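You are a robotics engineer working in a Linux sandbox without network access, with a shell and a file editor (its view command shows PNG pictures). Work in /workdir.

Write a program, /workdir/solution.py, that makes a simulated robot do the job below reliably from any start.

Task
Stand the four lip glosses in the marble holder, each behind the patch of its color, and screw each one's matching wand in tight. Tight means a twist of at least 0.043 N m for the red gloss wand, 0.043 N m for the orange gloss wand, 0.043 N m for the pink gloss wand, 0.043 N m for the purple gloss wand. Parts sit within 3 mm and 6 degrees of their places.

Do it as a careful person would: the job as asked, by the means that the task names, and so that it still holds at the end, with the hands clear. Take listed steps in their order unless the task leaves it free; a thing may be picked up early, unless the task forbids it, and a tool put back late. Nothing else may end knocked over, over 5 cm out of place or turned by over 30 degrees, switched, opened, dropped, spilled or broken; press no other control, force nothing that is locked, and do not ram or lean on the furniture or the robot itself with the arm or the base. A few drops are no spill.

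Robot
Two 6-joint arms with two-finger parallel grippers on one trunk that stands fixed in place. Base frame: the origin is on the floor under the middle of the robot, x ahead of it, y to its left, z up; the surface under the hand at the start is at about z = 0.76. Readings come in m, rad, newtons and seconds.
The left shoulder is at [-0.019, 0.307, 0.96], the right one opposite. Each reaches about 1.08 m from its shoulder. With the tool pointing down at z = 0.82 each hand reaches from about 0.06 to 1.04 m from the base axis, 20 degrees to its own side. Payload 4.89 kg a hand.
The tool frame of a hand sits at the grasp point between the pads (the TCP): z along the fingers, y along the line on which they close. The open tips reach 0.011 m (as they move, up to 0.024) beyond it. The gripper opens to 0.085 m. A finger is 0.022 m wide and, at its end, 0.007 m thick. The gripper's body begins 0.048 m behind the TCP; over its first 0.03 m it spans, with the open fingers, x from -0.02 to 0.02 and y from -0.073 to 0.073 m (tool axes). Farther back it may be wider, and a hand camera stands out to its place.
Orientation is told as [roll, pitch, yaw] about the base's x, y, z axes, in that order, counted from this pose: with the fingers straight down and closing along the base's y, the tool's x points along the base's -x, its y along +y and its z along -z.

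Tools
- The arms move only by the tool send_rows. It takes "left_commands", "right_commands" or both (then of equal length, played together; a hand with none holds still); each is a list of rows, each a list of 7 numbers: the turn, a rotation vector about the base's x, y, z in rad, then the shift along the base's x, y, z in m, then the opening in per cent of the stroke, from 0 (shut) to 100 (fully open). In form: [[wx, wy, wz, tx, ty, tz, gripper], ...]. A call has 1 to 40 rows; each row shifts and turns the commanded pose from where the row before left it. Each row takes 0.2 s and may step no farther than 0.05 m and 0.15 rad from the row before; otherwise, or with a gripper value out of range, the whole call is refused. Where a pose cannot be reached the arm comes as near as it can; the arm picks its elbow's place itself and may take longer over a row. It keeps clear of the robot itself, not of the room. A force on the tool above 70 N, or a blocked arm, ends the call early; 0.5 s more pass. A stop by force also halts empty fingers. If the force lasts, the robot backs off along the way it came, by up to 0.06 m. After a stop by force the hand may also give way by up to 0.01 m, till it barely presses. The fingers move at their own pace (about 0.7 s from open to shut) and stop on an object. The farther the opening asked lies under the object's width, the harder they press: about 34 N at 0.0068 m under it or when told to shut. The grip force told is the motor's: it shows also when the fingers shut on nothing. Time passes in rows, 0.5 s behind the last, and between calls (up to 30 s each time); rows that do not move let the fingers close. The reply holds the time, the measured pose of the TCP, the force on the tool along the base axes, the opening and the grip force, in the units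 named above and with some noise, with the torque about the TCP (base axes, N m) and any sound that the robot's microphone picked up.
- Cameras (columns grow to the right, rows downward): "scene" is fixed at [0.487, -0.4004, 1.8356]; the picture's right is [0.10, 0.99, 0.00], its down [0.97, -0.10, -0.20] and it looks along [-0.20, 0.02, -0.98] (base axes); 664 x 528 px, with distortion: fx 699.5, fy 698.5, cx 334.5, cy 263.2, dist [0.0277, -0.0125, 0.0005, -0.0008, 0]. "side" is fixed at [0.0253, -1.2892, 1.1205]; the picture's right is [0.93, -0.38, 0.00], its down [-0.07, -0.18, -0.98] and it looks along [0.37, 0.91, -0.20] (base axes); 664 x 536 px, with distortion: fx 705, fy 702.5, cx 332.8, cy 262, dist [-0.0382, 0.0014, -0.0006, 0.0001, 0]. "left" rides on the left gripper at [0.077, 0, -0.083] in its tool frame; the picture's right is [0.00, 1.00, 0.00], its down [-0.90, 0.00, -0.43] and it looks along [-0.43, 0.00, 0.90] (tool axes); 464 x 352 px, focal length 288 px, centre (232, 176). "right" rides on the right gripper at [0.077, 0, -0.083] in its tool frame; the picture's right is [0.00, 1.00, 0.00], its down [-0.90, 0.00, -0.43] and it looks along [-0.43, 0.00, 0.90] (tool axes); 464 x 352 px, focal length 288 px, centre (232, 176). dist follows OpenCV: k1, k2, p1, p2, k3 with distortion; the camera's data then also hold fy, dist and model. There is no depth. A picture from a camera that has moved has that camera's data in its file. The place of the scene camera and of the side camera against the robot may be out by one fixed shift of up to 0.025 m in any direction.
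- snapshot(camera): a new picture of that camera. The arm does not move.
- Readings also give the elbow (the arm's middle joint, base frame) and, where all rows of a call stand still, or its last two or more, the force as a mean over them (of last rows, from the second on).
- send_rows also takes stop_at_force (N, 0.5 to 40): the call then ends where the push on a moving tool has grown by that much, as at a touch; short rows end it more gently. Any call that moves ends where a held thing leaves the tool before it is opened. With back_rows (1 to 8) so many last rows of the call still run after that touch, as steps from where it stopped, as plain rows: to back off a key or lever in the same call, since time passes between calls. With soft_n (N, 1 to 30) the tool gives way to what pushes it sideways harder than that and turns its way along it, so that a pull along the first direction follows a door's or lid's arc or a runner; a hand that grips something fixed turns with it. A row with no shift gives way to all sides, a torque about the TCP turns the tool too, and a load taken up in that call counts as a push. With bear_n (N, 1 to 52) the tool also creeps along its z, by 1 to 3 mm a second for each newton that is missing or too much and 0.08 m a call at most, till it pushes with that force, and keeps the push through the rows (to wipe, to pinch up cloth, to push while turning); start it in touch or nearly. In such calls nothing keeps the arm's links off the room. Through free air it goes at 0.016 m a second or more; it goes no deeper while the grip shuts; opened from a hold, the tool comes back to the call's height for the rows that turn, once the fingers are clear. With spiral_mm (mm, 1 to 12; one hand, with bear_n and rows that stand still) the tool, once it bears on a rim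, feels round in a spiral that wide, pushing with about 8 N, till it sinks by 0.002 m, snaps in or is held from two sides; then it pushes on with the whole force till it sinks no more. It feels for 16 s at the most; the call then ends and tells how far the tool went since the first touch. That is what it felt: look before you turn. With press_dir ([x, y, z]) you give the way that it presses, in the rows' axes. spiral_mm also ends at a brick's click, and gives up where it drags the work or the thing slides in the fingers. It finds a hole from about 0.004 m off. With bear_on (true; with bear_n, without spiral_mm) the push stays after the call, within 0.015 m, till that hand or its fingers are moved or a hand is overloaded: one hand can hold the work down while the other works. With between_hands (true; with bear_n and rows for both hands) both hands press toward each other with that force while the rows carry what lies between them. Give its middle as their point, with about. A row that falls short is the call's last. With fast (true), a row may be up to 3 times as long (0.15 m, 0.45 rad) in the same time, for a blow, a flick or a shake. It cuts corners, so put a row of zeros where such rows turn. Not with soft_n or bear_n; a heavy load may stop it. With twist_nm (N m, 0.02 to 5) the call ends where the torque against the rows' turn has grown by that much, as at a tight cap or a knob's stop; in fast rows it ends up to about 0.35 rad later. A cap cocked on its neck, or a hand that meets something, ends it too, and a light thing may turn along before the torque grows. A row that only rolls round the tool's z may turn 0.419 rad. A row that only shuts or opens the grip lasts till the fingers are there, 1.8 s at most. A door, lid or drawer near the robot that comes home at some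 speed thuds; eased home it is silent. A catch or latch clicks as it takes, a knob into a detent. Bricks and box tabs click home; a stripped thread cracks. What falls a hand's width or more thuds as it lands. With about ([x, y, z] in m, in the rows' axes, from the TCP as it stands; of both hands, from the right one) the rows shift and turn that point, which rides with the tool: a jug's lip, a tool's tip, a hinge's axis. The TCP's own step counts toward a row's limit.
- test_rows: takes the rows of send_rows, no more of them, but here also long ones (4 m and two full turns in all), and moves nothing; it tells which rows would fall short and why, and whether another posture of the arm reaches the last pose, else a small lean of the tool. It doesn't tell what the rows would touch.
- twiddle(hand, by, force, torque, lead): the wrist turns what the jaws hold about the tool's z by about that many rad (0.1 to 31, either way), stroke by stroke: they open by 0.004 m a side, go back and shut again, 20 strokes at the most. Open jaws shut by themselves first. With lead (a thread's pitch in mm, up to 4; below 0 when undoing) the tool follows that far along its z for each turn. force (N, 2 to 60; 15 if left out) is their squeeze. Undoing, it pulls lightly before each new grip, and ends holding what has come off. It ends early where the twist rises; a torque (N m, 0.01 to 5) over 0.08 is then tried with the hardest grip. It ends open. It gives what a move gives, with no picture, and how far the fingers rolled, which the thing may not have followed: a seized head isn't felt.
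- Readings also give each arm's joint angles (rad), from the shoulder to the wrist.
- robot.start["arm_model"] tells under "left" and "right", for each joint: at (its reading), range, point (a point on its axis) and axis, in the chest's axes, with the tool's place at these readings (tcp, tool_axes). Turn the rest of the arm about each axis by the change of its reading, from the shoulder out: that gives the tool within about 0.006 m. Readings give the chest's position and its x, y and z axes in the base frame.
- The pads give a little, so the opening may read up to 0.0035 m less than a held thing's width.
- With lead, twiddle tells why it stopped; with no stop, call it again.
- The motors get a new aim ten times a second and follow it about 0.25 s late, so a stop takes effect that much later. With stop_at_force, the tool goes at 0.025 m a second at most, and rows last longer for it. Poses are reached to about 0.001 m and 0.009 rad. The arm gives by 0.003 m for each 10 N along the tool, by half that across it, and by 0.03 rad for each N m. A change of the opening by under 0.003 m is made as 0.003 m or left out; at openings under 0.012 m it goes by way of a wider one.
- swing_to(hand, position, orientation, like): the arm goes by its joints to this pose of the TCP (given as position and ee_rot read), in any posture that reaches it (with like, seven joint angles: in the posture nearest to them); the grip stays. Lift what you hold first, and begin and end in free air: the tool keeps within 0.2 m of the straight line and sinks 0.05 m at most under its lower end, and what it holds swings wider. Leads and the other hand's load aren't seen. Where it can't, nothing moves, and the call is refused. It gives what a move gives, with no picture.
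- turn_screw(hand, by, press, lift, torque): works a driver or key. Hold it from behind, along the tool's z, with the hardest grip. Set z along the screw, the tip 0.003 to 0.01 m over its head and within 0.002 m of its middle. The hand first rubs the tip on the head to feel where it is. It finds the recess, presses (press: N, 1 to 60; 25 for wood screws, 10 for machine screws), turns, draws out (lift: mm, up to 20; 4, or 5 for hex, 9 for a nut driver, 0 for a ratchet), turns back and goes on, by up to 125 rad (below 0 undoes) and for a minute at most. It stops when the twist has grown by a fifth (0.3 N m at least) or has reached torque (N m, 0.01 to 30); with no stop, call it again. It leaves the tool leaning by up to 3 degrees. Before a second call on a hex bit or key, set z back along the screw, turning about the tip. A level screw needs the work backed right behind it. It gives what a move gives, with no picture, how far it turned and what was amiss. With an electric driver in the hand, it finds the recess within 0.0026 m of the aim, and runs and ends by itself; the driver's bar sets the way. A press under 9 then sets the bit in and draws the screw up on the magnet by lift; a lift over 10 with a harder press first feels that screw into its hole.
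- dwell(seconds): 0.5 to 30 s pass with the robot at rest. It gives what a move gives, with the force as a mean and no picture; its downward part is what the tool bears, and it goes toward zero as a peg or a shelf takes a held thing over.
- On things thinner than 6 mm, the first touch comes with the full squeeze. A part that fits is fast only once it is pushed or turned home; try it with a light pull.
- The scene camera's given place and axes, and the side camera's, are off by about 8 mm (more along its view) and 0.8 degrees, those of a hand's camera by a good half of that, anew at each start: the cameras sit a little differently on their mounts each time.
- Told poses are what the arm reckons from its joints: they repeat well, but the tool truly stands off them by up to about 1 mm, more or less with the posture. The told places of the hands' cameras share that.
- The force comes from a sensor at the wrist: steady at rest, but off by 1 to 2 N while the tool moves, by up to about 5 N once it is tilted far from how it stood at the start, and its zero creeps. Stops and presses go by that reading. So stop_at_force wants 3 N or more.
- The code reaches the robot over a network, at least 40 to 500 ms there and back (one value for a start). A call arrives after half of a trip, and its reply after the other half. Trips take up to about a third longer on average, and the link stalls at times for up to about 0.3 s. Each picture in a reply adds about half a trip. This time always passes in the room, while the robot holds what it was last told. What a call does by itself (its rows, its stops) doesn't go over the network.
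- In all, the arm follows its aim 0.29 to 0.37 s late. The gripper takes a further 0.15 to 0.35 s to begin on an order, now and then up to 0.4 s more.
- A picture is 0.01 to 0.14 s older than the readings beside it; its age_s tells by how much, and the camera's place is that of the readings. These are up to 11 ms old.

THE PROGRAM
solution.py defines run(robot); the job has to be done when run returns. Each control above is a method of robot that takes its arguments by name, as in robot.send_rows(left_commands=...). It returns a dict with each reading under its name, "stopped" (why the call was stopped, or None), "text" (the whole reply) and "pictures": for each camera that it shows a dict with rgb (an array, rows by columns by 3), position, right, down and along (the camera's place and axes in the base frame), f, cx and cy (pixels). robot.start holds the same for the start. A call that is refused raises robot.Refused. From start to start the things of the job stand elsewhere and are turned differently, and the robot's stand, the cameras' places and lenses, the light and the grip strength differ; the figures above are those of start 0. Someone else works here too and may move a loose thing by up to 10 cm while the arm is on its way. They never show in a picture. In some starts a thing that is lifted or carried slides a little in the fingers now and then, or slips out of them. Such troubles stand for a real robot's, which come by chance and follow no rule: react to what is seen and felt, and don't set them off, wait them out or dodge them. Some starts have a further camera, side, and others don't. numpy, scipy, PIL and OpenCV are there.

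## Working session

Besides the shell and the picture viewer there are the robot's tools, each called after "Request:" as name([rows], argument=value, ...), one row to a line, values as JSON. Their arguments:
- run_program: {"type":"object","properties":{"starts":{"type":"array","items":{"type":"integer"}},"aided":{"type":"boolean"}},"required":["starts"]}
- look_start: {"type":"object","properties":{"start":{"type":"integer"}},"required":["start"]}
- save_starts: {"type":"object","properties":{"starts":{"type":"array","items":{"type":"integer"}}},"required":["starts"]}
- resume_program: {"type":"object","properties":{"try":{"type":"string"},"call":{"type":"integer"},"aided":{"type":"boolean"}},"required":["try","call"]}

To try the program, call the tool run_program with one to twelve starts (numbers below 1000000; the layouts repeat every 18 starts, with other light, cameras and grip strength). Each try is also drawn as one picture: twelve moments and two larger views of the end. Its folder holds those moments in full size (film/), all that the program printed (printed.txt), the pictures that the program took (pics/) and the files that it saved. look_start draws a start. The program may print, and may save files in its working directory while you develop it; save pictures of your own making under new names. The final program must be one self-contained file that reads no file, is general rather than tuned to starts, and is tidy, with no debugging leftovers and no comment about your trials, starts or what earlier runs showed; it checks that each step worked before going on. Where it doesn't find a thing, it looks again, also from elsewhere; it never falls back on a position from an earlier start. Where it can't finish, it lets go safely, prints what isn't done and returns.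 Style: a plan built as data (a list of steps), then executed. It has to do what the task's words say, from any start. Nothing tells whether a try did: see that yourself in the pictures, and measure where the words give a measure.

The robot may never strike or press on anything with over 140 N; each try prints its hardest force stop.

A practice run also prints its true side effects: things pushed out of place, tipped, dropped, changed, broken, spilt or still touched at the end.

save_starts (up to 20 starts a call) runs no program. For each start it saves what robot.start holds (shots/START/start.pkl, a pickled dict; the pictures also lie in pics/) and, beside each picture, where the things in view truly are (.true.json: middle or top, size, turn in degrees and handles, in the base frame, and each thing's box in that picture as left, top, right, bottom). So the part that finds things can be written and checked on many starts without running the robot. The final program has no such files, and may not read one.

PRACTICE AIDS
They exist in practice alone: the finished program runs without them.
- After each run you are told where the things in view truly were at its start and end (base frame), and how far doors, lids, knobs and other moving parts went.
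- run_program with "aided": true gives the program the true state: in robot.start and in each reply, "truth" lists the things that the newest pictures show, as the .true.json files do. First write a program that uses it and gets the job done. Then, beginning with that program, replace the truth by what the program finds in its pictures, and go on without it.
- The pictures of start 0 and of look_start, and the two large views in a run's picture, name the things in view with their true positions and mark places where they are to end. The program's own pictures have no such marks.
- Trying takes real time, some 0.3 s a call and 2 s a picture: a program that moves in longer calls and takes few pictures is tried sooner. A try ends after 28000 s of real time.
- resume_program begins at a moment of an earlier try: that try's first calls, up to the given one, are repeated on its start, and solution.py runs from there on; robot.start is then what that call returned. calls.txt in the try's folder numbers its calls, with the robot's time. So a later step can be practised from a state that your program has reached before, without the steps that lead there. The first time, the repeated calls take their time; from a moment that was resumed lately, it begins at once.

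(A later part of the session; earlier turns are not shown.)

```bash
cd /workdir; cat src/d_parts.py src/e_arm.py
```

```text
# ---------------------------------------------------------------------------------- tubes and wands

@dataclass(frozen=True)
class Shape:
    """A stack of prisms (sides, half width, from z, to z); the first is the coloured body."""
    name: str
    length: float
    grip_height: float
    turns: int  # in how many turns about its axis it may be gripped or put down
    prisms: tuple

    @property
    def radius(self):
        return self.prisms[0][1]

    @property
    def middle(self):
        return (self.prisms[0][2] + self.prisms[0][3]) / 2

    @property
    def half(self):
        return self.prisms[0][3] - self.middle

    def boxes(self, frame, squeeze=1.0):
        return [Box(frame @ pose((0, 0, (low + high) / 2)), (2 * half * squeeze, 2 * half * squeeze, high - low))
                for _, half, low, high in self.prisms]

    def outline(self, blinds=()):
        def visible(view, frame):
            eye = carry(inverse(frame), view.eye)
            own = self.boxes(frame, 0.85)
            edges = []
            for prism, box in zip(self.prisms, own):
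                ends = prism_edges(*prism, eye)
                others = [other for other in own if other is not box and prism[3] > prism[2]]
                edges.append(ends[view.shows(carry(frame, ends), [*blinds, *others]).all(axis=1)])
            return np.concatenate(edges)

        return visible


TUBE = Shape("lip gloss", 0.069, 0.060, 4,
             ((4, 0.00875, 0.0, 0.060), (12, 0.0057, 0.0584, 0.0687), (8, 0.0035, 0.0667, 0.0667)))
WAND = Shape("gloss wand", 0.076, 0.071, 24,
             ((16, 0.0096, 0.042, 0.0755), (8, 0.0016, 0.014, 0.042), (8, 0.002, 0.003, 0.014)))


def prism_edges(sides, half, low, high, eye):
    """The edges of an upright prism that face the eye; of a round one only rims and silhouette."""
    angles = (np.arctan2(eye[1], eye[0]) if sides > 4 else 0) + np.arange(sides) * 2 * np.pi / sides
    facing = np.cos(angles) * eye[0] + np.sin(angles) * eye[1] > half
    angles -= np.pi / sides
    rim = np.column_stack([np.cos(angles), np.sin(angles), 0 * angles]) * half / np.cos(np.pi / sides)
    if high == low:
        return ring_segments(rim + high * UP)[:sides * (unit(eye - high * UP)[2] > 0.75)]
    edges = [ring_segments(rim + high * UP)[facing | (eye[2] > high)],
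             ring_segments(rim + low * UP)[facing | (eye[2] < low)]]
    drawn = facing ^ np.roll(facing, 1) if sides > 4 else facing | np.roll(facing, 1)
    if sides == 4:
        edges = [ends[:, :1] + np.array(span)[:, None] * (ends[:, 1:] - ends[:, :1])
                 for ends in edges for span in ((0.05, 0.35), (0.35, 0.65), (0.65, 0.95))]
    levels = np.linspace(low, high, int(np.ceil((high - low) / 0.012)) + 1)
    edges += [np.stack([rim[drawn] + a * UP, rim[drawn] + b * UP], axis=1) for a, b in zip(levels, levels[1:])]
    return np.concatenate(edges)


@dataclass(eq=False)
class Part:
    shape: Shape
    frame: np.ndarray
    support: float = 0.0
    merit: float = 0.0
    misfits: np.ndarray = None
    checked: bool = False

    @property
    def axis(self):
        return self.frame[:3, 2]

    @property
    def middle(self):
        return self.frame[:3, 3] + self.axis * self.shape.middle

    @property
    def upright(self):
        return self.axis[2] > 0.95

    @property
    def boxes(self):
        return self.shape.boxes(self.frame)[:2]

    def overlaps(self, other):
        return np.linalg.norm(self.middle - other.middle) < 0.016


def likeness(views, shape, middles, axes):
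    """For many poses at once: how much the views show a tinted body there, and a tube's dark bore."""
    total, count = 0, 0
    for view in views:
        sight = unit(middles - view.eye)
        side = unit(np.cross(axes, sight))
        fore = np.cross(sight, side)
        end_on = np.abs((axes * sight).sum(axis=1, keepdims=True))
        basis = np.stack([axes * shape.half, side * shape.radius, fore * shape.radius * end_on, fore * 0.004], axis=1)

        def tints(weights):
            points = middles[:, None] + np.array(weights, float) @ basis
            return sample(view.unclaimed, view.project(points)).mean(axis=1)

        inside = tints([(t, s, 0.7 * t * (s == 0), 0) for t in (-0.9, -0.45, 0, 0.45, 0.9) for s in (-0.75, 0, 0.75)])
        beside = tints([(t, s, 0, 0) for t in (-0.8, -0.3, 0.3, 0.8) for s in (-1.6, 1.6)])
        beyond = tints([(t, s, 1.2 * t, t) for t in (-1, 1) for s in (-0.6, 0, 0.6)])
        score = inside - 0.6 * beside - 0.4 * beyond
        shown = view.shows(middles + axes * shape.half)
        if shape is TUBE:
            around = np.linspace(0, 2 * np.pi, 8, endpoint=False)
            across = np.stack([side, np.cross(axes, side)], axis=1)
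            mouth = middles + axes * (shape.length - shape.middle - 0.001)
            ring = mouth[:, None] + 0.0052 * np.column_stack([np.cos(around), np.sin(around)]) @ across
            light = np.sort(sample(view.rgb, view.project(ring))[..., 1], axis=1)[:, 1:5].mean(axis=1)
            dark = sample(view.rgb, view.project(mouth - axes * 0.001))[..., 1]
            facing = np.clip(-(axes * sight).sum(axis=1) * 4 - 2.8, 0, 1)
            score = score * (1 - 0.35 * facing) + facing * 0.8 * np.clip((light - dark) / (light + 20), -0.3, 0.7)
        total, count = total + shown * score, count + shown
    return total / np.maximum(count, min(len(views), 2))


def rest_poses(shape, holder, seeds):
    """Ways for a part to stand or lie: yields middles and axes. seeds(z) gives places at that height."""
    table = holder[2, 3] - HOLDER_SIZE[2]
    floor, top = holder[2, 3] - POCKET_DEPTH, holder[2, 3]
    around = [np.array([np.cos(a), np.sin(a), 0]) for a in np.linspace(0, 2 * np.pi, 24, endpoint=False)]
    if shape is TUBE:
        rests = [(table + shape.middle, [UP], False), (floor + shape.middle, [UP], True),
                 (top + shape.middle, [UP], True)]
    else:
        rests = [(table + BLOCK_SIZE[2] + shape.half, [UP], False),
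                 (floor + WAND_RESTING + shape.middle, [UP], True)]
    rests += [(table + shape.radius, around[:12], False), (top + shape.radius, around[:12], True)]
    for height, axes, on_holder in rests:
        middles = seeds(height, 2 if len(axes) == 1 else 4)
        inside = (np.abs(carry(inverse(holder), middles))[:, :2] < HOLDER_SIZE[:2] / 2 + 0.004).all(axis=1)
        middles = middles[inside == on_holder]
        yield np.repeat(middles, len(axes), axis=0), np.tile(axes, (len(middles), 1))


def frame_along(shape, middle, axis, roll=0.0):
    """The frame of a part with its body's middle here; a lying one rests on a face."""
    across = unit(np.cross(UP, axis)) if abs(axis[2]) < 0.999 else np.array([0.0, 1.0, 0.0])
    frame = pose(middle - axis * shape.middle)
    frame[:3, :3] = np.column_stack([np.cross(across, axis), across, axis])
    return frame @ pose(turn=roll * UP)


def fit_part(views, shape, start, pivot, spread, blinds=(), reaches=(4, 2.5, 1.5)):
    """Fit a part's outline from a start pose; it turns about the pivot, given in its own frame."""
    visible = shape.outline(blinds)

    def outline(view, frame):
        return visible(view, frame @ inverse(pivot)) - pivot[:3, 3]

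    frame, support = fit_edges(views, start @ pivot, spread, outline, reaches)
    return Part(shape, frame @ inverse(pivot), support)


def refine(views, shape, middle, axis, blinds):
    """The best fit of a part near a rough pose: either end first if it lies, any turn if it stands."""
    if axis[2] > 0.95:
        starts = [frame_along(shape, middle, axis, roll) for roll in np.radians((0, 30, 60) if shape is TUBE else (0,))]
        spread = [0.003, 0.003, 0.001, 0.005, 0.005, 0.3 * (shape is TUBE)]
    else:
        starts = [frame_along(shape, middle, sign * axis) for sign in (1, -1)]
        spread = [0.001, 0.004, 0.004, 0.15, 0.01, 0]
    fits = [fit_part(views, shape, start, pose(shape.middle * UP), spread, blinds) for start in starts]
    return max(fits, key=lambda fit: fit.support)


def colour_misfits(views, part):
    """How far the part's upward surface, where it is seen most squarely, is from each patch's colour."""
    shape = part.shape
    grid = np.array(list(itertools.product(np.linspace(-1, 1, 13), np.linspace(-1, 1, 13), [0])))
    if part.upright:
        radii = np.linalg.norm(grid, axis=1)
        spots = grid[radii > 0.85 if shape is TUBE else radii < 0.85] * shape.radius
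        spots = carry(part.frame, spots + shape.prisms[0][3] * UP)
    else:
        spots = carry(part.frame, grid[:, [2, 0, 1]] * (0, 0.005, 0.8 * shape.half) + shape.middle * UP)
        spots += shape.radius * UP
    view = max(views, key=lambda v: unit(v.eye - spots.mean(axis=0))[2] * v.shows(spots).mean())
    white = view.camera.white
    shades = sample(view.rgb, view.project(spots))
    shade = shades[np.argsort(chroma(shades, white) @ (1, 0.3))[-len(shades) // 4:]].mean(axis=0)
    ground = np.median(sample(view.rgb, view.project(part.middle + 0.035 * grid)), axis=0)
    expected = view.camera.patches * 1.15 * (ground[1] / white[1]) ** 0.6
    expected = expected + np.linspace(0, 0.15, 4)[:, None, None] * (ground - expected)
    darker = np.log((shade[1] + 8) / (expected[..., 1:2] + 8))
    return np.linalg.norm(np.concatenate([chroma(expected, shade), 0.8 * darker], axis=-1), axis=-1).min(axis=0)


def find_held(view, taken):
    """Where a held part is in the hand's frame: as it was taken, or slid or swivelled between the pads."""
    pivot = pose(inverse(taken.frame)[2, 3] * UP)

    def fits(shifts, slides, swivels, spread, doubt):
        for shift, slide, swivel in itertools.product(shifts, slides, swivels):
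            start = view.hand @ taken.frame @ pivot @ pose((shift, 0, -slide), (0, swivel, 0)) @ inverse(pivot)
            fit = fit_part([view], taken.shape, start, pivot, spread)
            yield replace(taken, frame=inverse(view.hand) @ fit.frame, support=fit.support, merit=fit.support - doubt)

    found = [*fits([0], [0], [0], [0.0007, 0.0007, 0, 0.002, 0.003, 0], 0),
             *fits([-0.0015, 0.0015], [0], [0], [0.0007, 0.0007, 0, 0.002, 0.003, 0], 0.04),
             *fits([0], np.arange(0.002, 0.024, 0.002), [0], [0.0005, 0.0007, 0.0015, 0.002, 0.003, 0], 0.06)]
    if max(fit.support for fit in found) < 0.6:
        found += fits([-0.002, 0, 0.002], np.arange(-0.003, 0.02, 0.003), np.arange(-0.24, 0.25, 0.06),
                      [0.001, 0.001, 0.002, 0.002, 0.04, 0], 0.15)
    return max(found, key=lambda fit: fit.merit)


def find_parts(views, holder, middle, radius, known=()):
    """The tubes and wands, other than the known ones, that the views show within the radius of a point."""
    def seeds(height, step):
        places = []
        for view in views:
            tinted = cv2.dilate(view.unclaimed, np.ones((7, 7)))[::step, ::step] > 0.25
            points = view.lift(np.argwhere(tinted)[:, ::-1] * step, height)
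            places.append(points[apart(points, middle) < radius + 0.02])
        places = np.concatenate(places)
        return places[np.unique(np.round(places / (0.0007 * step)), axis=0, return_index=True)[1]]

    for view in views:
        view.unclaimed = view.tint.copy()
        for points in [carry(holder, corners(patch)) for patch in PATCHES] + [part.boxes[0].corners for part in known]:
            view.blank(points)
    blinds = [holder_box(holder), *(box for part in known for box in part.boxes)]
    rough = []
    for shape in (TUBE, WAND):
        for middles, axes in rest_poses(shape, holder, seeds):
            scores = likeness(views, shape, middles, axes) if len(middles) else np.zeros(1)
            while scores.max() > 0.3:
                best = scores.argmax()
                distances = np.linalg.norm(middles - middles[best], axis=1)
                weights = np.maximum(scores - 0.8 * scores[best], 0) * (distances < 0.005) * (axes @ axes[best] > 0.99)
                rough.append((scores[best], shape, weights @ middles / weights.sum(), axes[best]))
                scores[distances < 0.018] = 0
    rough.sort(key=lambda guess: -guess[0])
    fits = [refine(views, shape, place, axis, blinds) for _, shape, place, axis in rough[:40]]
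    parts = []
    while fits:
        for part in fits:
            part.merit = part.support + 0.5 * likeness(views, part.shape, part.middle[None], part.axis[None])[0]
        part = max(fits, key=lambda fit: fit.merit)
        if part.merit < 0.6:
            break
        part.misfits = colour_misfits(views, part)
        parts.append(part)
        fits = [fit for fit in fits if not fit.overlaps(part)]
        for view in views:
            view.blank(part.boxes[0].corners)
    return [part for part in parts if apart(part.middle, middle) < radius and not any(map(part.overlaps, known))]
# ---------------------------------------------------------------------------------- the arms

def hand_spheres(gap):
    """Spheres (x, y, z, radius) that fill the fingers, the gripper's body and its camera."""
    finger = [(0.0075, 0.0035, 0.0035 - FINGERTIP, 0.0035), (0.0, 0.0035, 0.0035 - FINGERTIP, 0.0035),
              (0.0075, 0.0035, -0.012, 0.0035), (0.005, 0.0065, -0.003, 0.0065),
              (0.003, 0.010, 0.008, 0.010), (0.0, 0.018, 0.030, 0.018)]
    spheres = [(i * x, j * (gap / 2 + y), z, r) for x, y, z, r in finger for i in (-1, 1) for j in (-1, 1)]
    spheres += [(0, y, 0.070, 0.023) for y in (-0.05, -0.025, 0, 0.025, 0.05)]
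    spheres += [(0, 0, z, 0.045) for z in (0.12, 0.16, 0.20)]
    return np.array(spheres + [(*HAND_CAMERA, 0.026), (-0.05, 0, 0.10, 0.025)])


class Arm:
    """One arm with its gripper and camera.

    hand is where the hand was last measured and aim where it was last told to be. held is the part
    in the fingers, in the hand's frame.
    """
    REACH, OFFSET, WRIST, TOOL = 0.808, 0.134, 0.100, 0.242

    def __init__(self, robot, name):
        self.robot, self.name, self.side = robot, name, 1 if name == "right" else -1
        self.root = np.add(robot.start["chest position"], robot.start["arm_model"][name]["point"][0])
        self.camera, self.held, self.opening = Camera(), None, FULL_OPENING
        self.note(robot.start)
        self.aim = self.hand
        self.behind_camera = inverse(camera_pose(robot.start["pictures"][name])) @ self.hand

    def note(self, reply):
        """Take in a reply; returns why its call was stopped, if it was."""
        turn = Rotation.from_euler("xyz", reply[f"{self.name}_ee_rot"]).as_rotvec()
        self.hand = pose(reply[f"{self.name}_position"], turn)
        self.gap, self.twist = reply[f"{self.name}_finger_gap"], reply[f"{self.name}_wrist_torque"][2]
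        if reply["stopped"]:
            self.aim = self.hand
        if self.held and (self.gap < 0.014 or "left the tool" in (reply["stopped"] or "")):
            name, self.held = self.held.shape.name, None
            raise Trouble(f"the {name} slipped out of the fingers")
        return reply["stopped"]

    def look(self):
        picture = self.robot.snapshot(camera=self.name)["pictures"][self.name]
        self.hand = camera_pose(picture) @ self.behind_camera
        return View(picture, self.camera, self.hand, self.gap)

    def posture(self, hand):
        """The middles of the wrist's three joints, and the headings of the arm and of its last joint."""
        outer = carry(hand, self.TOOL * UP)
        ray = outer - self.root
        azimuth = np.arctan2(ray[1], ray[0]) - self.side * np.arcsin(min(self.OFFSET / np.hypot(*ray[:2]), 1))
        normal = np.array([-np.sin(azimuth), np.cos(azimuth), 0])
        link = unit(np.cross(normal, hand[:3, 2]))
        inner = outer - self.WRIST * link
        last = -np.arctan2(link @ hand[:3, 1], link @ hand[:3, 0])
        return np.array([outer, inner, inner - self.side * self.OFFSET * normal]), azimuth, last

    def reaches(self, hand):
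        wrist, azimuth, last = self.posture(hand)
        ahead = (wrist[2] - self.root) @ (np.cos(azimuth), np.sin(azimuth), 0)
        return ahead > 0.1 and 0.2 < np.linalg.norm(wrist[2] - self.root) < self.REACH and abs(last) < 2.7

    def spheres(self, hand, gap):
        """Middles and radii of spheres that fill the hand and wrist at this pose."""
        own = hand_spheres(gap)
        return np.vstack([carry(hand, own[:, :3]), self.posture(hand)[0]]), np.append(own[:, 3], [0.06] * 3)

    def lowest(self, hand):
        """The height of the lowest point of the hand, the wrist and what is held."""
        middles, radii = self.spheres(hand, self.opening)
        load = [carry(hand, box.corners)[:, 2].min() for box in self.held.shape.boxes(self.held.frame)] if self.held else []
        return min([(middles[:, 2] - radii).min(), *load])

    def above(self, hand, floor):
        return raised(hand, max(floor - self.lowest(hand), 0))

    def between(self, start, goal, step):
        """Poses from start to goal in a straight line, turning the way round that the last joint allows."""
        ends = []
        for hand in (start, goal):
            _, azimuth, last = self.posture(hand)
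            yaw = azimuth + last + wrap(heading(hand) - azimuth - last)
            tilt = Rotation.from_matrix((hand @ pose(turn=-yaw * UP))[:3, :3]).as_rotvec()
            ends.append([*hand[:3, 3], *tilt, yaw])
        change = np.subtract(ends[1], ends[0])
        count = max(np.linalg.norm(change[:3]) / step, (np.linalg.norm(change[3:6]) + abs(change[6])) / (3.2 * step))
        return [pose(values[:3], values[3:6]) @ pose(turn=values[6] * UP)
                for values in np.linspace(*ends, int(count) + 2)]

    def send(self, path, **options):
        """Play one row for each pose, with the present opening; returns why that was stopped, if it was."""
        rows = [[*Rotation.from_matrix(b[:3, :3] @ a[:3, :3].T).as_rotvec().tolist(), *(b - a)[:3, 3].tolist(),
                 float(100 * self.opening / FULL_OPENING)] for a, b in zip([self.aim, *path], path)]
        reply = self.robot.send_rows(**{f"{self.name}_commands": rows}, **options)
        self.aim = path[-1]
        return self.note(reply)

    def move(self, *goals):
        """Go through these poses in free air."""
        path = [hand for ends in zip([self.aim, *goals], goals) for hand in self.between(*ends, 0.045)[1:]]
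        path.append(goals[-1])
        for first in range(0, len(path), 40):
            if stopped := self.send(path[first:first + 40]):
                raise Trouble(f"the {self.name} arm was stopped: {stopped}")
        if np.linalg.norm((self.hand - self.aim)[:3, 3]) > 0.006:
            self.aim = self.hand
            raise Trouble(f"the {self.name} arm fell short of its goal")

    def lower_by(self, depth, force=4.0):
        """Go down slowly; returns whether a touch ended it."""
        start = self.aim
        touched = self.send(self.between(start, raised(start, -min(depth, 0.19)), 0.005)[1:], stop_at_force=force)
        if touched:
            self.aim = raised(start, self.hand[2, 3] - start[2, 3])
        return bool(touched)

    def travel(self, goal, floor):
        """Go to the goal: first up, then across with nothing below the floor's height, then down."""
        self.move(*[self.above(hand, floor) for hand in self.between(self.aim, goal, 0.04)], goal)
        # The joints stop a little off each aim; only what stays the same over many moves is taken up.
        turn = Rotation.from_matrix(self.hand[:3, :3] @ goal[:3, :3].T).as_rotvec()
        self.aim = pose(turn=0.3 * turn) @ goal
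        self.aim[:3, 3] = 0.7 * goal[:3, 3] + 0.3 * self.hand[:3, 3]

    def set_fingers(self, opening):
        self.opening = opening
        self.send([self.aim] * 2)

    def let_go(self, floor):
        """Open a little and rise clear."""
        self.held = None
        self.set_fingers(min(max(self.opening, self.gap + 0.009), FULL_OPENING))
        self.move(self.above(self.aim, floor))

    def park(self, floor):
        self.travel(pose(self.root + (0.34, -0.1 * self.side, 0.16)), floor)
```

```bash
cd /workdir; cat src/f_bench.py src/h_plan.py; cat dev/tail.py dev/build.sh dev/mk.sh dev/kv.py
```

```text
# ---------------------------------------------------------------------------------- what is known, and ways to move it

@dataclass
class Stance:
    """A hand at a part: the part's turn about its own axis that it goes by, and the fingers' opening."""
    cost: float
    turn: np.ndarray
    opening: float


@dataclass
class Transfer:
    """A way to take a part and put it down: the arm, the hand's pose in the part's frame, and both stances."""
    cost: float
    arm: Arm
    hold: np.ndarray
    take: Stance
    put: Stance


class Bench:
    """The holder, the wands' block, the loose parts, and the parts that are in their places."""

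    def __init__(self):
        self.holder, self.slots, self.block = None, None, None
        self.loose, self.placed = [], {}

    @property
    def table(self):
        return TABLE_Z if self.holder is None else self.holder[2, 3] - HOLDER_SIZE[2]

    def place(self, shape, colour):
        """The frame of a part that stands where it belongs, a wand not yet screwed in."""
        height = WAND_RESTING * (shape is WAND) - POCKET_DEPTH
        return self.holder @ pose((*POCKETS[self.slots[colour]][:2], height))

    def in_place(self, part, colour):
        offset = part.frame[:3, 3] - self.place(part.shape, colour)[:3, 3]
        return part.upright and apart(offset, 0) < 0.005 and abs(offset[2]) < 0.008

    def placed_parts(self):
        return [Part(shape, self.holder @ frame) for (shape, _), frame in self.placed.items()]

    def settle(self, part, colour):
        """Note that a part is in its place; from now on it goes with the holder."""
        self.placed[part.shape, colour] = inverse(self.holder) @ part.frame
        self.loose = [other for other in self.loose if not other.overlaps(part)]

    def wanted(self, shape):
        return [colour for colour in HUES if (shape, colour) not in self.placed]

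    def named(self, shape):
        """The loose part that best stands for each colour that is still wanted."""
        colours, parts = self.wanted(shape), [part for part in self.loose if part.shape is shape]
        cost = [[part.misfits[list(HUES).index(colour)] * (1.0 if part.checked else 0.5) - 2 * part.merit - part.checked
                 for part in parts] for colour in colours]
        pairs = zip(*linear_sum_assignment(np.reshape(cost, (len(colours), len(parts)))))
        return {colours[i]: parts[j] for i, j in pairs}

    def observe(self, views, middle, radius, close=False):
        """Take in what these views show around a point. A close look settles what is at that point."""
        found = find_parts(views, self.holder, middle, radius, self.placed_parts())
        if close:
            self.loose = [part for part in self.loose if apart(part.middle, middle) > 0.02]
            for part in found:
                part.checked = apart(part.middle, middle) < 0.025
            found = [part for part in found if part.merit > 0.8 and part.support > 0.45]
        for old in self.loose:
            if apart(old.middle, middle) < radius - 0.01 and all(view.shows(old.middle) for view in views):
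                old.checked &= any(map(old.overlaps, found))
        for part in found:
            rivals = [old for old in self.loose if old.overlaps(part)]
            if part.checked or not any(old.checked for old in rivals):
                self.loose = [old for old in self.loose if old not in rivals] + [part]
        self.find_block()

    def find_block(self):
        """The block lies under the wands that stand in it, and may reach on to where others stood."""
        wands = np.array([part.middle for part in self.named(WAND).values() if part.upright and part.merit > 0.8
                          and apart(part.middle, self.holder[:3, 3]) > 0.1]).reshape(-1, 3)
        if len(wands) > 1:
            a, b = max(itertools.combinations(wands, 2), key=lambda ends: apart(*ends))
            frame = pose((*(a + b)[:2] / 2, self.table + BLOCK_SIZE[2] / 2), np.arctan2(*(b - a)[1::-1]) * UP)
            block = Box(frame, BLOCK_SIZE + (max(0.126 - apart(a, b), 0), 0, 0))
            moved = self.block is None or self.block.distance(wands * (1, 1, 0) + self.table * UP).max() > 0.002
            if apart(a, b) < BLOCK_SIZE[0] and (moved or len(wands) == len(HUES)):
                self.block = block

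    def parts(self, but=None):
        loose = [part for part in self.loose if part is not but and (part.checked or part.merit > 0.85)]
        return loose + self.placed_parts()

    def blinds(self, but=None):
        """What may hide a part from a camera."""
        others = [part for part in self.parts() if but is None or not part.overlaps(but)]
        return [box for part in others for box in part.boxes]

    def obstacles(self, but=None):
        """What the hand keeps clear of. The space well behind the holder is left to whatever stands there."""
        boxes = [Box(pose((0, 0, self.table - 0.5)), (4, 4, 1)), holder_box(self.holder),
                 Box(self.holder @ pose((0.7, 0, 0)), (1, 2, 0.68))]
        return boxes + [box for part in self.parts(but) for box in part.boxes] + [self.block] * bool(self.block)

    def stance(self, arm, part, hold, openings, obstacles):
        """The best stance for holding a part at its pose in this way, or None."""
        stances = []
        for angle in np.linspace(0, 2 * np.pi, part.shape.turns, endpoint=False):
            turn = pose(turn=angle * UP)
            hand = part.frame @ turn @ hold
            top = raised(hand, self.table + TRAVEL_HEIGHT + 0.065 - hand[2, 3])
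            if abs(hand[2, 1]) > 0.1 or hand[2, 2] < 0.5 or not (arm.reaches(hand) and arm.reaches(top)):
                continue
            for rank, opening in enumerate(openings):
                middles, radii = arm.spheres(hand, opening)
                room = np.array([(box.distance(middles) - radii).min() for box in obstacles])
                if room.min() > 0.001:
                    cost = 30 * np.maximum(0.006 - room, 0).sum() + 0.05 * rank
                    cost += 0.08 * abs(wrap(heading(hand) - heading(self.holder)))
                    stances.append(Stance(cost, turn, opening))
        return min(stances, key=lambda stance: stance.cost, default=None)

    def transfer(self, arms, part, target):
        """The best way to bring a part to a target pose, or None. The first of the arms is preferred."""
        shape, goal, obstacles = part.shape, Part(part.shape, target), self.obstacles(but=part)
        body = carry(target, np.linspace(0.5, 1, 4)[:, None] * UP * shape.length)
        if any(other.boxes[0].distance(body).min() < shape.radius for other in self.parts(but=part)
               if not (shape is WAND and other.upright and other.shape is TUBE)):
            return None
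        best = None
        for cost, hold in sorted(holds(part, goal), key=lambda option: option[0]):
            for rank, arm in enumerate(arms):
                if best and cost + best.take.cost + best.put.cost > best.cost + 0.3:
                    return best
                take = self.stance(arm, part, hold, (0.038, 0.028), obstacles)
                put = take and self.stance(arm, goal, hold, (0.028,), obstacles)
                if put and (best is None or cost + 0.08 * rank + take.cost + put.cost < best.cost):
                    best = Transfer(cost + 0.08 * rank + take.cost + put.cost, arm, hold, take, put)
        return best

    def free_rests(self, part):
        """Poses on the open table before the holder where a part could be put down, the roomiest first."""
        obstacles = self.obstacles(but=part)[1:]
        spots = [carry(self.holder, (x, y, 0)) for x in (-0.11, -0.14) for y in np.arange(-0.12, 0.21, 0.04)]
        spots.sort(key=lambda spot: 0.1 * apart(spot, part.middle)
                   - min(0.08, *(box.distance(spot - 0.02 * UP) for box in obstacles)))
        for spot in spots[:2]:
            ground = spot * (1, 1, 0) + self.table * UP
            if part.shape is TUBE:
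                yield pose(ground, heading(self.holder) * UP)
            for angle in heading(self.holder) + np.radians((180, 135, 225, 90, 270)):
                axis = np.array([np.cos(angle), np.sin(angle), 0])
                yield frame_along(part.shape, ground + part.shape.radius * UP, axis)


def holds(part, goal):
    """Poses of a hand in a part's frame, each with a cost. It leans between how the part rests and is to rest."""
    shape = part.shape
    if part.upright:
        leans = np.arange(-0.75, 0.76, 0.15)
        return [(abs(lean) + 30 * abs(shift), pose((shift, 0, shape.grip_height), (0, lean, 0)))
                for lean in leans for shift in ((0, -0.006, 0.006) if shape is TUBE else (0,))]
    options = []
    for lean in (-0.7, -0.85, -1.0, 0.9, 1.0) if goal.upright else (-np.pi / 2, np.pi / 2):
        stand_off = FINGERTIP * abs(np.sin(lean)) + 0.011 * np.cos(lean) + 0.002 - shape.radius
        options.append((0.5 * abs(lean), pose((np.sign(lean) * stand_off, 0, shape.grip_height), (0, lean, 0))))
    return options


# ---------------------------------------------------------------------------------- the plan

@dataclass(eq=False)
class Step:
    """Steps are taken stage by stage. A step that fails goes to the back of its stage."""
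    stage: int
    text: str
    action: object
    needs: tuple = ()
    holds: object = None  # tells whether what the step achieved still holds
    tries: int = 0
    worked: bool = False

    @property
    def done(self):
        return self.worked and (self.holds is None or self.holds())


def make_plan(job):
    def placed(shape, colour):
        return lambda: (shape, colour) in job.bench.placed

    holder = Step(0, "find the holder", job.find_holder)
    survey = Step(1, "look for the parts", job.survey, (holder,))
    plan = [holder, survey]
    for colour in HUES:
        stand = Step(2, f"stand the {colour} lip gloss behind its patch", partial(job.bring, TUBE, colour),
                     (survey,), placed(TUBE, colour))
        dip = Step(3, f"put the {colour} gloss wand into its lip gloss", partial(job.bring, WAND, colour),
                   (stand,), placed(WAND, colour))
        screw = Step(3, f"screw the {colour} gloss wand in tight", partial(job.tighten, colour),
                     (dip,), partial(job.twists.get, colour))
        plan += [stand, dip, screw]
    return plan + [Step(4, "look the work over", job.look_over, (survey,))]


def attempt(action, robot):
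    """Do something; returns what went wrong, or None."""
    try:
        action()
    except (Trouble, robot.Refused) as trouble:
        return str(trouble) or "a call was refused"
    return None


def run(robot):
    job = Job(robot)
    plan = make_plan(job)
    while ready := [step for step in plan
                    if not step.done and step.tries < TRIES and all(need.done for need in step.needs)]:
        step = min(ready, key=lambda step: (step.stage, step.tries))
        trouble = attempt(step.action, robot)
        step.worked = trouble is None
        step.tries += 1
        if trouble:
            print(f"Could not yet {step.text}: {trouble}.")
            attempt(job.make_safe, robot)
    attempt(partial(job.arm.park, job.floor), robot)
    for colour, twist in job.twists.items():
        print(f"The {colour} gloss wand held a twist of {twist:.3f} N m; {NEEDED_TWIST} N m is asked.")
    undone = [step.text for step in plan if not step.done]
    print("Not done: " + "; ".join(undone) + "." if undone else "All steps are done.")


# ================= DEV LOGGING
import time as _time, pickle as _pickle, traceback as _tb
_LOG=open('log.txt','w'); _S=dict(t=0,n=0,truth={},job=None,calls=0); _KEEP=[]
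def log(*a): print(f"[{_S['t']:6.1f} #{_S['n']} c{_S['calls']}]",*a,file=_LOG,flush=True)
def mm(x): return np.round(np.asarray(x)*1e3,1).tolist()
def pd(p):
    if p is None: return None
    s=f"{p.shape.name[0]}{'U' if p.upright else 'L'}{'*' if p.checked else ''} {np.round(p.middle,4).tolist()} s{p.support:.2f} m{p.merit:.2f}"
    if p.misfits is not None: s+=f" {list(HUES)[p.misfits.argmin()]}+{np.diff(np.sort(p.misfits))[0]:.2f}"
    return s
class _R:
    def __init__(s,r): s._r=r; s.start=r.start; s.Refused=r.Refused
    def __getattr__(s,k):
        f=getattr(s._r,k)
        def g(**kw):
            r=f(**kw); _S['calls']+=1; _S['t']=r.get('t',_S['t'])
            if k=='snapshot': _S['n']+=1
            for t in r.get('truth',[]):
                o=_S['truth'].get(t['name'])
                if o and 'gloss' not in t['name'] and 'hair' not in t['name'] and np.linalg.norm(np.subtract(t['centre'],o['centre']))>0.0025: log('!! MOVED',t['name'],o['centre'],t['centre'])
                _S['truth'][t['name']]=t
            if k!='snapshot':
                e=[l for l in r['text'].split('\n') if not l.startswith(('left_','chest','right_','t:')) and 'joints allow' not in l]
                h=kw.get('hand') or ('left' if 'left_commands' in kw else 'right')
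                if e: log('   ',k,h,r[h+'_position'],r[h+'_ft_force'],r[h+'_finger_gap'],' '.join(e).replace('the force on the tool changed by as much as was asked','touch').split('; the commanded')[0][:160])
            return r
        return g
def _wrap(cls,name,after,before=None):
    f=getattr(cls,name) if cls else globals()[name]
    def g(*a,**k):
        if before: before(*a,**k)
        t0=_time.process_time(); r=f(*a,**k)
        if after: after(r,_time.process_time()-t0,*a,**k)
        return r
    if cls: setattr(cls,name,g)
    else: globals()[name]=g
def _obs(r,dt,b,views,middle,radius,close=False):
    log('observe',np.round(middle,3),radius,f'{dt:.1f}s')
    for p in b.loose:
        if apart(p.middle,middle)<(0.03 if close else radius): log('      ',pd(p))
_wrap(Bench,'observe',_obs)
_wrap(Bench,'transfer',lambda r,dt,b,arms,p,t: log('transfer',r and (r.arm.name,round(float(r.cost),2),'lean',round(float(np.arctan2(r.hold[0,2],r.hold[2,2])),2),mm(r.hold[:3,3]),r.take.opening,round(float(r.take.cost),2),round(float(r.put.cost),2)),f'{dt:.1f}s'))
_wrap(None,'guess_holder',lambda r,dt,*a,**k: log('guess',round(float(r[0]),2),np.round(r[1][:3,3],3),round(np.degrees(heading(r[1])),1),f'{dt:.1f}s'))
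def _fe(r,dt,*a,**k): _S['sup']=r[1]
_wrap(None,'fit_edges',_fe)
_wrap(Job,'calibrate',lambda r,dt,j: log('calibrate',j.arm.name,r,round(_S['sup'],2),mm(j.arm.camera.mount),mm(j.bench.holder[:3,3]),round(np.degrees(heading(j.bench.holder)),1)))
_wrap(Job,'track_holder',lambda r,dt,j,v: log('   holder',r,round(_S['sup'],2),mm(j.bench.holder[:3,3]),round(np.degrees(heading(j.bench.holder)),1)))
_wrap(Job,'refit',lambda r,dt,j,v,p: log('   refit',p.shape.name,round(_S['sup'],2),r and mm(r.middle-p.middle)))
_wrap(None,'find_held',lambda r,dt,v,h: log('   held',round(r.support,2),'foot',mm(r.frame[:3,3]),'d',mm((r.frame-h.frame)[:3,3]),'tilt',np.round(r.axis[:2],3),f'{dt:.1f}s'))
_wrap(Job,'sight_place',lambda r,dt,j,c,t: log('   miss',r is not None and mm(((j.arm.hand@j.arm.held.frame-r)[:3,3])@j.bench.holder[:3,:3])))
_wrap(Job,'feel_twist',lambda r,dt,j: log('   twist',round(r,3)))
_wrap(Job,'bring',None,lambda j,s,c: log('==== bring',s.name,c))
_wrap(Job,'tighten',None,lambda j,c: log('==== tighten',c))
_wrap(Job,'look_over',None,lambda j: log('==== look over'))
_wrap(Job,'set_aside',None,lambda j,p,t: log('== set aside'))
_attempt=attempt
def attempt(action,robot):
    r=_attempt(action,robot)
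    if r: log('!!!! TROUBLE',r)
    return r
def _look(r,dt,a):
    j=_S['job']; _KEEP.append(dict(n=_S['n'],arm=a.name,hand=a.hand,gap=a.gap,mount=a.camera.mount.copy(),white=a.camera.white,patches=a.camera.patches,holder=j.bench.holder,
        held=a.held and (a.held.shape.name,a.held.frame,a.held.support),truth=dict(_S['truth']),placed={(s.name,c):f for (s,c),f in j.bench.placed.items()},loose=[(p.shape.name,p.frame,p.merit,p.checked) for p in j.bench.loose]))
_wrap(Arm,'look',_look)
_wrap(Job,'__init__',lambda r,dt,j,robot: _S.update(job=j))
_print=print
def print(*a,**k):
    if 'file' in k: return _print(*a,**k)
    log('PRINT',*a)
    if 'held a twist' not in a[0]: _print(*a)
_run=run
def run(robot):
    try: _run(_R(robot))
    except Exception: log(_tb.format_exc()); raise
    finally: _pickle.dump(_KEEP,open('keep.pkl','wb'))
#!/bin/bash
cd /workdir; cat src/[a-z]_*.py | sed -e :a -e '/^\n*$/{$d;N;ba' -e '}' > dev/prog.py
#!/bin/bash
# build the dev solution: program + logging tail + optional harness
cd /workdir; bash dev/build.sh; cat dev/prog.py dev/tail.py $1 > solution.py; python3 -m py_compile solution.py
from prog import *; from io_ import *
import os
SH={s.name:s for s in (TUBE,WAND)}
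def kept(run): return {k['n']:k for k in pickle.load(open(f'/workdir/runs/{run}/keep.pkl','rb'))}
def picfile(run,n):
    fs=sorted(glob.glob(f'/workdir/runs/{run}/pics/*.png')); fs=[f for f in fs if not os.path.basename(f).startswith('000_')]
    return fs[n-1]
def kview(run,k): return View(load(picfile(run,k['n'])),Camera(k['mount'].copy(),k['white'],k['patches']),k['hand'],k['gap'])
def overlay(v,parts,S=4,box=None,extra=(),H=None):
    im=cv2.resize(np.clip(v.rgb[:,:,::-1],0,255).astype(np.uint8),None,fx=S,fy=S,interpolation=cv2.INTER_CUBIC)
    segs=[carry(p.frame,p.shape.outline(extra)(v,p.frame)) for p in parts]
    if H is not None: segs.append(carry(H,holder_outline([b for p in parts for b in p.boxes])(v,H)))
    for k,sg in enumerate(segs):
        for a,b in (v.project(sg)+0.5)*S: cv2.line(im,tuple(a.astype(int)),tuple(b.astype(int)),[(0,255,0),(255,255,0),(0,255,255),(255,0,255)][k%4],1)
    if box: im=im[box[1]*S:box[3]*S,box[0]*S:box[2]*S]
    return im
```

```bash
cd /workdir; cat src/g_job.py
```

```text
# ---------------------------------------------------------------------------------- the steps

class Job:
    """The steps of the plan, and the looking and handling that they are made of."""

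    def __init__(self, robot):
        self.robot, self.bench = robot, Bench()
        self.arm, self.idle = Arm(robot, "right"), Arm(robot, "left")
        self.unsearched, self.taken_from, self.twists = [], None, {}

    @property
    def floor(self):
        return self.bench.table + TRAVEL_HEIGHT

    def use(self, arm):
        """Work with this arm from now on, with the other one out of the way."""
        if arm is not self.arm:
            self.arm.park(self.floor)
            self.arm, self.idle = arm, self.arm
        if arm.camera.patches is None and not self.calibrate():
            raise Trouble(f"the {arm.name} camera does not show the holder")
        return arm

    # ------------------------------------------------------------------ looking

    def look_at(self, target, distance, yaw=0.0, pitch=0.0, roll=0.0):
        """A view of a point from about this distance; the hand is turned this much from facing the holder's row."""
        arm, obstacles = self.arm, self.bench.obstacles()
        outward = unit((target - arm.root) * (1, 1, 0))
        options = itertools.product(np.arange(-0.3, 0.91, 0.1), np.arange(-3, 3.1, 0.5))
        for lean, turn in sorted(options, key=lambda option: 5 * abs(option[0]) + abs(option[1])):
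            aimed = (pose(target, lean * np.cross(outward, UP)) @ pose(turn=(heading(self.bench.holder) + yaw + turn) * UP)
                     @ pose(turn=(roll, pitch, 0)))
            hand = aimed @ pose(-distance * CLEAR_SIGHT - HAND_CAMERA)
            sight = aimed[:3, :3] @ CLEAR_SIGHT
            hand[:3, 3] += sight / sight[2] * max(self.floor - arm.lowest(hand), 0)
            middles, radii = arm.spheres(hand, FULL_OPENING)
            if sight[2] < -0.5 and arm.reaches(hand) and all((box.distance(middles) > radii).all() for box in obstacles):
                if not arm.held:
                    arm.opening = FULL_OPENING
                arm.travel(hand, self.floor)
                return arm.look()
        raise Trouble("no pose of the arm gives a view of the place")

    def holder_clues(self):
        """Rough poses of the holder: from the scene camera, with the arms moved aside, then from a hand."""
        headings, middle = np.radians(np.arange(0, 360, 7.5)), np.array([0.65, -0.2, TABLE_Z + HOLDER_SIZE[2]])
        for aside in (None, (0.25, -0.3, 0.2), (0.25, 0.2, 0.2)):
            if aside:
                self.arm.travel(pose(self.arm.root + np.multiply(aside, (1, self.arm.side, 1))), self.floor)
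            picture = self.robot.snapshot(camera="scene")["pictures"]["scene"]
            yield guess_holder(View(picture, Camera()), middle, 0.5, headings, 0.003)
        for offset in ((0.35, 0.3), (0.35, -0.05), (0.5, 0.3), (0.5, -0.05)):
            self.arm.travel(pose(self.arm.root + (offset[0], offset[1] * self.arm.side, 0.22)), self.floor)
            yield guess_holder(self.arm.look(), middle, 0.5, headings, 0.003)

    def find_holder(self):
        self.idle.park(self.floor)
        for score, guess in self.holder_clues():
            if score > 0.62:
                self.bench.holder = guess
                if self.calibrate():
                    return
        raise Trouble("no picture shows the holder")

    def sight_holder(self, camera=None):
        """Find the holder around where it was last seen; returns the view and the pose, or None."""
        last = self.bench.holder
        for yaw, distance in ((0.0, 0.30), (0.8, 0.36), (-0.8, 0.42)):
            view = self.look_at(last[:3, 3], distance, yaw, pitch=0.1)
            score, rough = guess_holder(view, last[:3, 3], 0.14, heading(last) + np.radians(np.arange(-48, 49, 4)))
            holder, support = fit_edges([view], rough, [0.004, 0.004, 0, 0, 0, 0.05], holder_outline(), (4, 2, 1.5))
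            if score > 0.45 and support > 0.4:
                self.bench.holder = holder
                return True
        return False

    def calibrate(self):
        """Look at the holder from all round, to learn its pose, how the camera sits and the patches' colours."""
        if not self.sight_holder():
            return False
        bench, camera, views = self.bench, self.arm.camera, []
        for distance, yaw, pitch, roll in ((0.21, 0, 0, 0), (0.25, 0.3, -0.3, 0), (0.25, 1.4, 0, 0),
                                           (0.25, -0.6, 0, 0.3), (0.25, -1.9, 0, 0)):
            views.append(self.look_at(bench.holder[:3, 3], distance, yaw, pitch, roll))
            start = raised(bench.holder, TABLE_Z - bench.table)
            holder, support = fit_edges(views, start, [0.01, 0.01, 0.002, 0, 0, 0.05],
                                        holder_outline(bench.blinds()), (6, 4, 2, 1.5), camera)
            bench.holder = holder
        if support < 0.7:
            camera.mount = np.zeros(6)
            return False
        bench.slots = read_patches(views[0], holder)
        return True

    def track_holder(self, view):
        """Bring the holder's pose up to date from a near view; returns whether it is about where it was."""
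        bench, held = self.bench, self.arm.held
        blinds = bench.blinds() + (held.shape.boxes(view.hand @ held.frame) if held else [])
        holder, support = fit_edges([view], bench.holder, [0.003, 0.003, 0, 0, 0, 0.02],
                                    holder_outline(blinds), (6, 3, 1.5))
        if support > 0.5 and patches_agree(view, holder, bench.slots, blinds):
            bench.holder = holder
            return True
        return False

    def find_holder_again(self):
        print("The holder is not where it was; looking for it.")
        if not self.sight_holder():
            raise Trouble("the holder is no longer to be seen")

    def refit(self, view, part):
        """A part's pose from one near view, if it is about where it was; else None."""
        spread = [0.002, 0.002, 0, 0, 0, 0.1 * (part.shape is TUBE)] if part.upright else [0, 0.003, 0.003, 0.08, 0, 0]
        held = self.arm.held
        blinds = [holder_box(self.bench.holder), *self.bench.blinds(but=part)]
        blinds += held.shape.boxes(view.hand @ held.frame) if held else []
        fit = fit_part([view], part.shape, part.frame, pose(part.shape.middle * UP), spread, blinds, (6, 3, 1.5))
        if fit.support > 0.45 and apart(fit.middle, part.middle) < 0.006:
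            return replace(part, frame=fit.frame, support=fit.support)
        return None

    def search(self, middle):
        views = [self.look_at(middle, 0.35, yaw, pitch) for yaw, pitch in ((0, 0.2), (0.9, -0.05))]
        self.bench.observe(views, middle, 0.22)

    def search_from(self, place):
        """Line up the places to search for what is missing, nearest to this one first."""
        grid = [carry(self.bench.holder, (x, y, 0)) for x in (-0.14, 0.08) for y in (-0.36, -0.18, 0, 0.18, 0.36)]
        self.unsearched = [np.append(place[:2], self.bench.holder[2, 3])]
        self.unsearched += sorted(grid, key=lambda spot: apart(spot, place))

    def survey(self):
        for side in (0.15, -0.2):
            self.search(carry(self.bench.holder, (-0.04, side, 0)))
        self.search_from(self.bench.holder[:3, 3])

    def inspect(self, part):
        top = part.middle + part.shape.half * UP * part.upright
        try:
            views = [self.look_at(top, 0.175, pitch=pitch) for pitch in (0.28, -0.12)]
        except Trouble:
            self.bench.loose.remove(part)
            raise
        self.bench.observe(views, part.middle, 0.07, close=True)

    def locate(self, shape, colour):
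        """The part of this shape and colour, named only after a close look at all of its kind."""
        while True:
            named = self.bench.named(shape)
            unchecked = [part for part in named.values() if not part.checked]
            complete = len(named) == len(self.bench.wanted(shape))
            if unchecked:
                self.inspect(min(unchecked, key=lambda part: apart(part.middle, self.arm.hand[:3, 3])))
            elif not complete and self.unsearched:
                self.search(self.unsearched.pop(0))
            elif colour in named and (complete or list(HUES)[named[colour].misfits.argmin()] == colour):
                return named[colour]
            else:
                self.search_from(self.bench.holder[:3, 3])
                raise Trouble(f"no picture shows the {colour} {shape.name}")

    # ------------------------------------------------------------------ handling

    def come_down_on(self, part, stance, hold):
        """Bring the open fingers round a part, after a look from just over it; returns the part as seen."""
        arm = self.arm
        arm.opening = stance.opening
        hand = part.frame @ stance.turn @ hold
        height = max(0.045, self.floor - 0.035 - arm.lowest(hand))
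        arm.travel(raised(hand, height), self.floor)
        seen = self.refit(arm.look(), part)
        if seen is None:
            part.checked = False
            self.search_from(part.middle)
            raise Trouble(f"the {part.shape.name} is not where it was seen")
        hand = seen.frame @ stance.turn @ hold
        arm.move(raised(hand, height))
        if arm.lower_by(height, 5.0) or np.linalg.norm((arm.hand - hand)[:3, 3]) > 0.004:
            part.checked = False
            raise Trouble(f"the fingers did not get down round the {part.shape.name}")
        return seen

    def take(self, part, transfer):
        arm, width = self.use(transfer.arm), 2 * part.shape.radius
        seen = self.come_down_on(part, transfer.take, transfer.hold)
        arm.set_fingers(width - 0.009)
        part.checked = False
        if not width - 0.003 < arm.gap < width + 0.003:
            raise Trouble(f"the fingers shut to {arm.gap * 1000:.0f} mm, not on a {part.shape.name}")
        frame = inverse(arm.hand) @ seen.frame @ transfer.take.turn
        centred = pose(frame[:3, 3] * (1, 0, 1), (0, np.arctan2(frame[0, 2], frame[2, 2]), 0))
        self.bench.loose.remove(part)
        arm.held, self.taken_from = replace(part, frame=centred), arm.aim

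    def carry_to(self, hand):
        """Carry the held part to over this pose of the hand, just high enough to pass what is on the way."""
        arm = self.arm
        way = np.linspace(arm.hand[:3, 3], hand[:3, 3], 12)
        tops = [max(box.corners[:, 2].max() for box in part.boxes) for part in self.bench.parts()
                if apart(way, part.middle).min() < 0.05 or arm.hand[2, 2] < 0.95]
        floor = max([self.bench.table + TUBE.length, *tops]) + 0.016
        arm.travel(arm.above(hand, floor), floor)

    def sight_place(self, colour, taken):
        """From one view: where the held part sits in the hand, and the frame that it is to go to, or None."""
        arm, view = self.arm, self.arm.look()
        arm.held = find_held(view, taken)
        if arm.held.support < 0.35:
            raise Trouble(f"the picture does not show how the {taken.shape.name} sits in the fingers")
        if not self.track_holder(view):
            return None
        tube = Part(TUBE, self.bench.place(TUBE, colour))
        if taken.shape is TUBE:
            return tube.frame
        if (tube := self.refit(view, tube)) is None:
            raise Trouble(f"the picture does not show the {colour} lip gloss in its pocket")
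        return raised(tube.frame, WAND_RESTING)

    def insert(self, colour, stance):
        """Carry the held part over its hole, line it up by eye and lower it by feel until it is seated."""
        arm, taken = self.arm, self.arm.held
        depth = POCKET_DEPTH if taken.shape is TUBE else TUBE.length - WAND_RESTING

        def hand_for(place, height, nudge=0.0):
            return raised(place, height) @ stance.turn @ pose((nudge, 0, 0)) @ inverse(arm.held.frame)

        def height_over(place):
            return (arm.hand @ arm.held.frame - place)[2, 3]

        for _ in range(3):
            self.carry_to(hand_for(self.bench.place(taken.shape, colour), depth + 0.015))
            if (place := self.sight_place(colour, taken)) is not None:
                break
            self.find_holder_again()
        else:
            raise Trouble("the holder does not show from over its pocket")
        arm.move(hand_for(place, max(height_over(place), depth + 0.01)))
        touched = arm.lower_by(height_over(place) - depth - 0.006)
        for nudge in (0, 0, 0.001, -0.001, 0.002, -0.002):
            if touched:
                arm.move(raised(arm.aim, 0.006))
            if (place := self.sight_place(colour, taken)) is None:
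                raise Trouble("the holder is not where it was a moment ago")
            arm.move(hand_for(place, max(height_over(place), depth + 0.004), nudge))
            touched = arm.lower_by(height_over(place) + 0.008)
            if height_over(place) < depth / 2:
                return
        raise Trouble(f"the {taken.shape.name} meets the rim and does not go in")

    def put_down(self, hand):
        """Lower the held part by feel to where this pose of the hand has it rest, and let go."""
        arm = self.arm
        self.carry_to(hand)
        arm.lower_by(arm.aim[2, 3] - hand[2, 3] + 0.004)
        self.bench.loose.append(replace(arm.held, frame=arm.hand @ arm.held.frame, checked=False))
        arm.let_go(self.floor)

    def set_aside(self, part, place):
        """Move a part that cannot be brought straight to its place to where it can be taken well."""
        arms = (self.arm, self.idle)
        for rest in self.bench.free_rests(part):
            transfer = self.bench.transfer(arms, part, rest)
            if transfer and (rest[2, 2] > 0.5 or self.bench.transfer(arms, replace(part, frame=rest), place)):
                self.take(part, transfer)
                return self.put_down(rest @ transfer.put.turn @ inverse(self.arm.held.frame))
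        raise Trouble(f"the fingers have no room round the {part.shape.name}")

    def bring(self, shape, colour):
        """Put a tube into its pocket, or a wand into its tube, and see that it is there."""
        bench = self.bench
        for _ in range(3):
            part = self.locate(shape, colour)
            if bench.in_place(part, colour):
                return bench.settle(part, colour)
            transfer = bench.transfer((self.arm, self.idle), part, bench.place(shape, colour))
            if transfer:
                break
            if part.upright and holder_box(bench.holder).distance(part.frame[:3, 3]) > 0.003:
                raise Trouble(f"something is in the way of the {colour} {shape.name}")
            self.set_aside(part, bench.place(shape, colour))
        else:
            raise Trouble(f"the {colour} {shape.name} lies where it cannot be taken")
        self.take(part, transfer)
        self.insert(colour, transfer.put)
        self.arm.let_go(self.floor)
        part.frame = bench.place(shape, colour)
        seen = self.refit(self.arm.look(), part)
        if seen is None:
            bench.loose.append(part)
            raise Trouble(f"the picture does not show the {colour} {shape.name} in its place")
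        bench.settle(seen, colour)

    def feel_twist(self):
        """Grip the wand and turn it on in small steps; returns the twist that it holds against."""
        arm = self.arm
        arm.set_fingers(2 * WAND.radius - 0.005)
        at_rest, twist = arm.twist, 0.0
        for _ in range(6):
            arm.send([arm.aim @ pose(turn=-0.06 * UP)] * 3)
            twist = arm.twist - at_rest
            if twist >= TIGHT_TWIST:
                arm.send([arm.aim @ pose(turn=0.09 * UP)])
                break
        arm.set_fingers(0.028)
        return twist

    def tighten(self, colour):
        bench = self.bench
        wand, hold = Part(WAND, bench.place(WAND, colour)), pose((0, 0, 0.080))
        obstacles = [box for box in bench.obstacles() if apart(box.frame[:3, 3], wand.middle) > 0.005]
        for arm in (self.arm, self.idle):
            if stance := bench.stance(arm, wand, hold, (0.032,), obstacles):
                break
        else:
            raise Trouble(f"neither hand gets squarely over the {colour} gloss wand")
        self.use(arm)
        try:
            self.come_down_on(wand, stance, hold)
        except Trouble:
            self.look_over()
            raise
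        for _ in range(3):
            arm.note(self.robot.twiddle(hand=arm.name, by=16, force=15, lead=2.5, torque=0.08))
            arm.aim = arm.hand
            if (twist := self.feel_twist()) >= TIGHT_TWIST:
                self.twists[colour] = twist
                return arm.let_go(self.floor)
        raise Trouble(f"the {colour} gloss wand turns on with a twist of only {twist:.3f} N m")

    def look_over(self):
        """Look at the holder and forget whatever it does not show in its place."""
        bench = self.bench
        view = self.look_at(bench.holder[:3, 3] + 0.04 * UP, 0.22, pitch=-0.25)
        if not self.track_holder(view):
            self.find_holder_again()
            view = self.look_at(bench.holder[:3, 3] + 0.04 * UP, 0.22, pitch=-0.25)
        for (shape, colour), part in zip(list(bench.placed), bench.placed_parts()):
            heights = (0, WAND_HOME - WAND_RESTING) if shape is WAND else (0,)
            if not any(self.refit(view, replace(part, frame=raised(part.frame, height))) for height in heights):
                print(f"The {colour} {shape.name} does not show in its place.")
                del bench.placed[shape, colour]
                self.search_from(part.middle)

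    def make_safe(self):
        """After trouble: put back what is held, open the fingers and rise clear."""
        arm, lost = self.arm, self.arm.hand[:3, 3]
        try:
            if arm.held:
                self.put_down(self.taken_from)
        finally:
            arm.let_go(self.floor)
            if self.taken_from is not None:
                self.search_from(lost)
                self.taken_from = None
```

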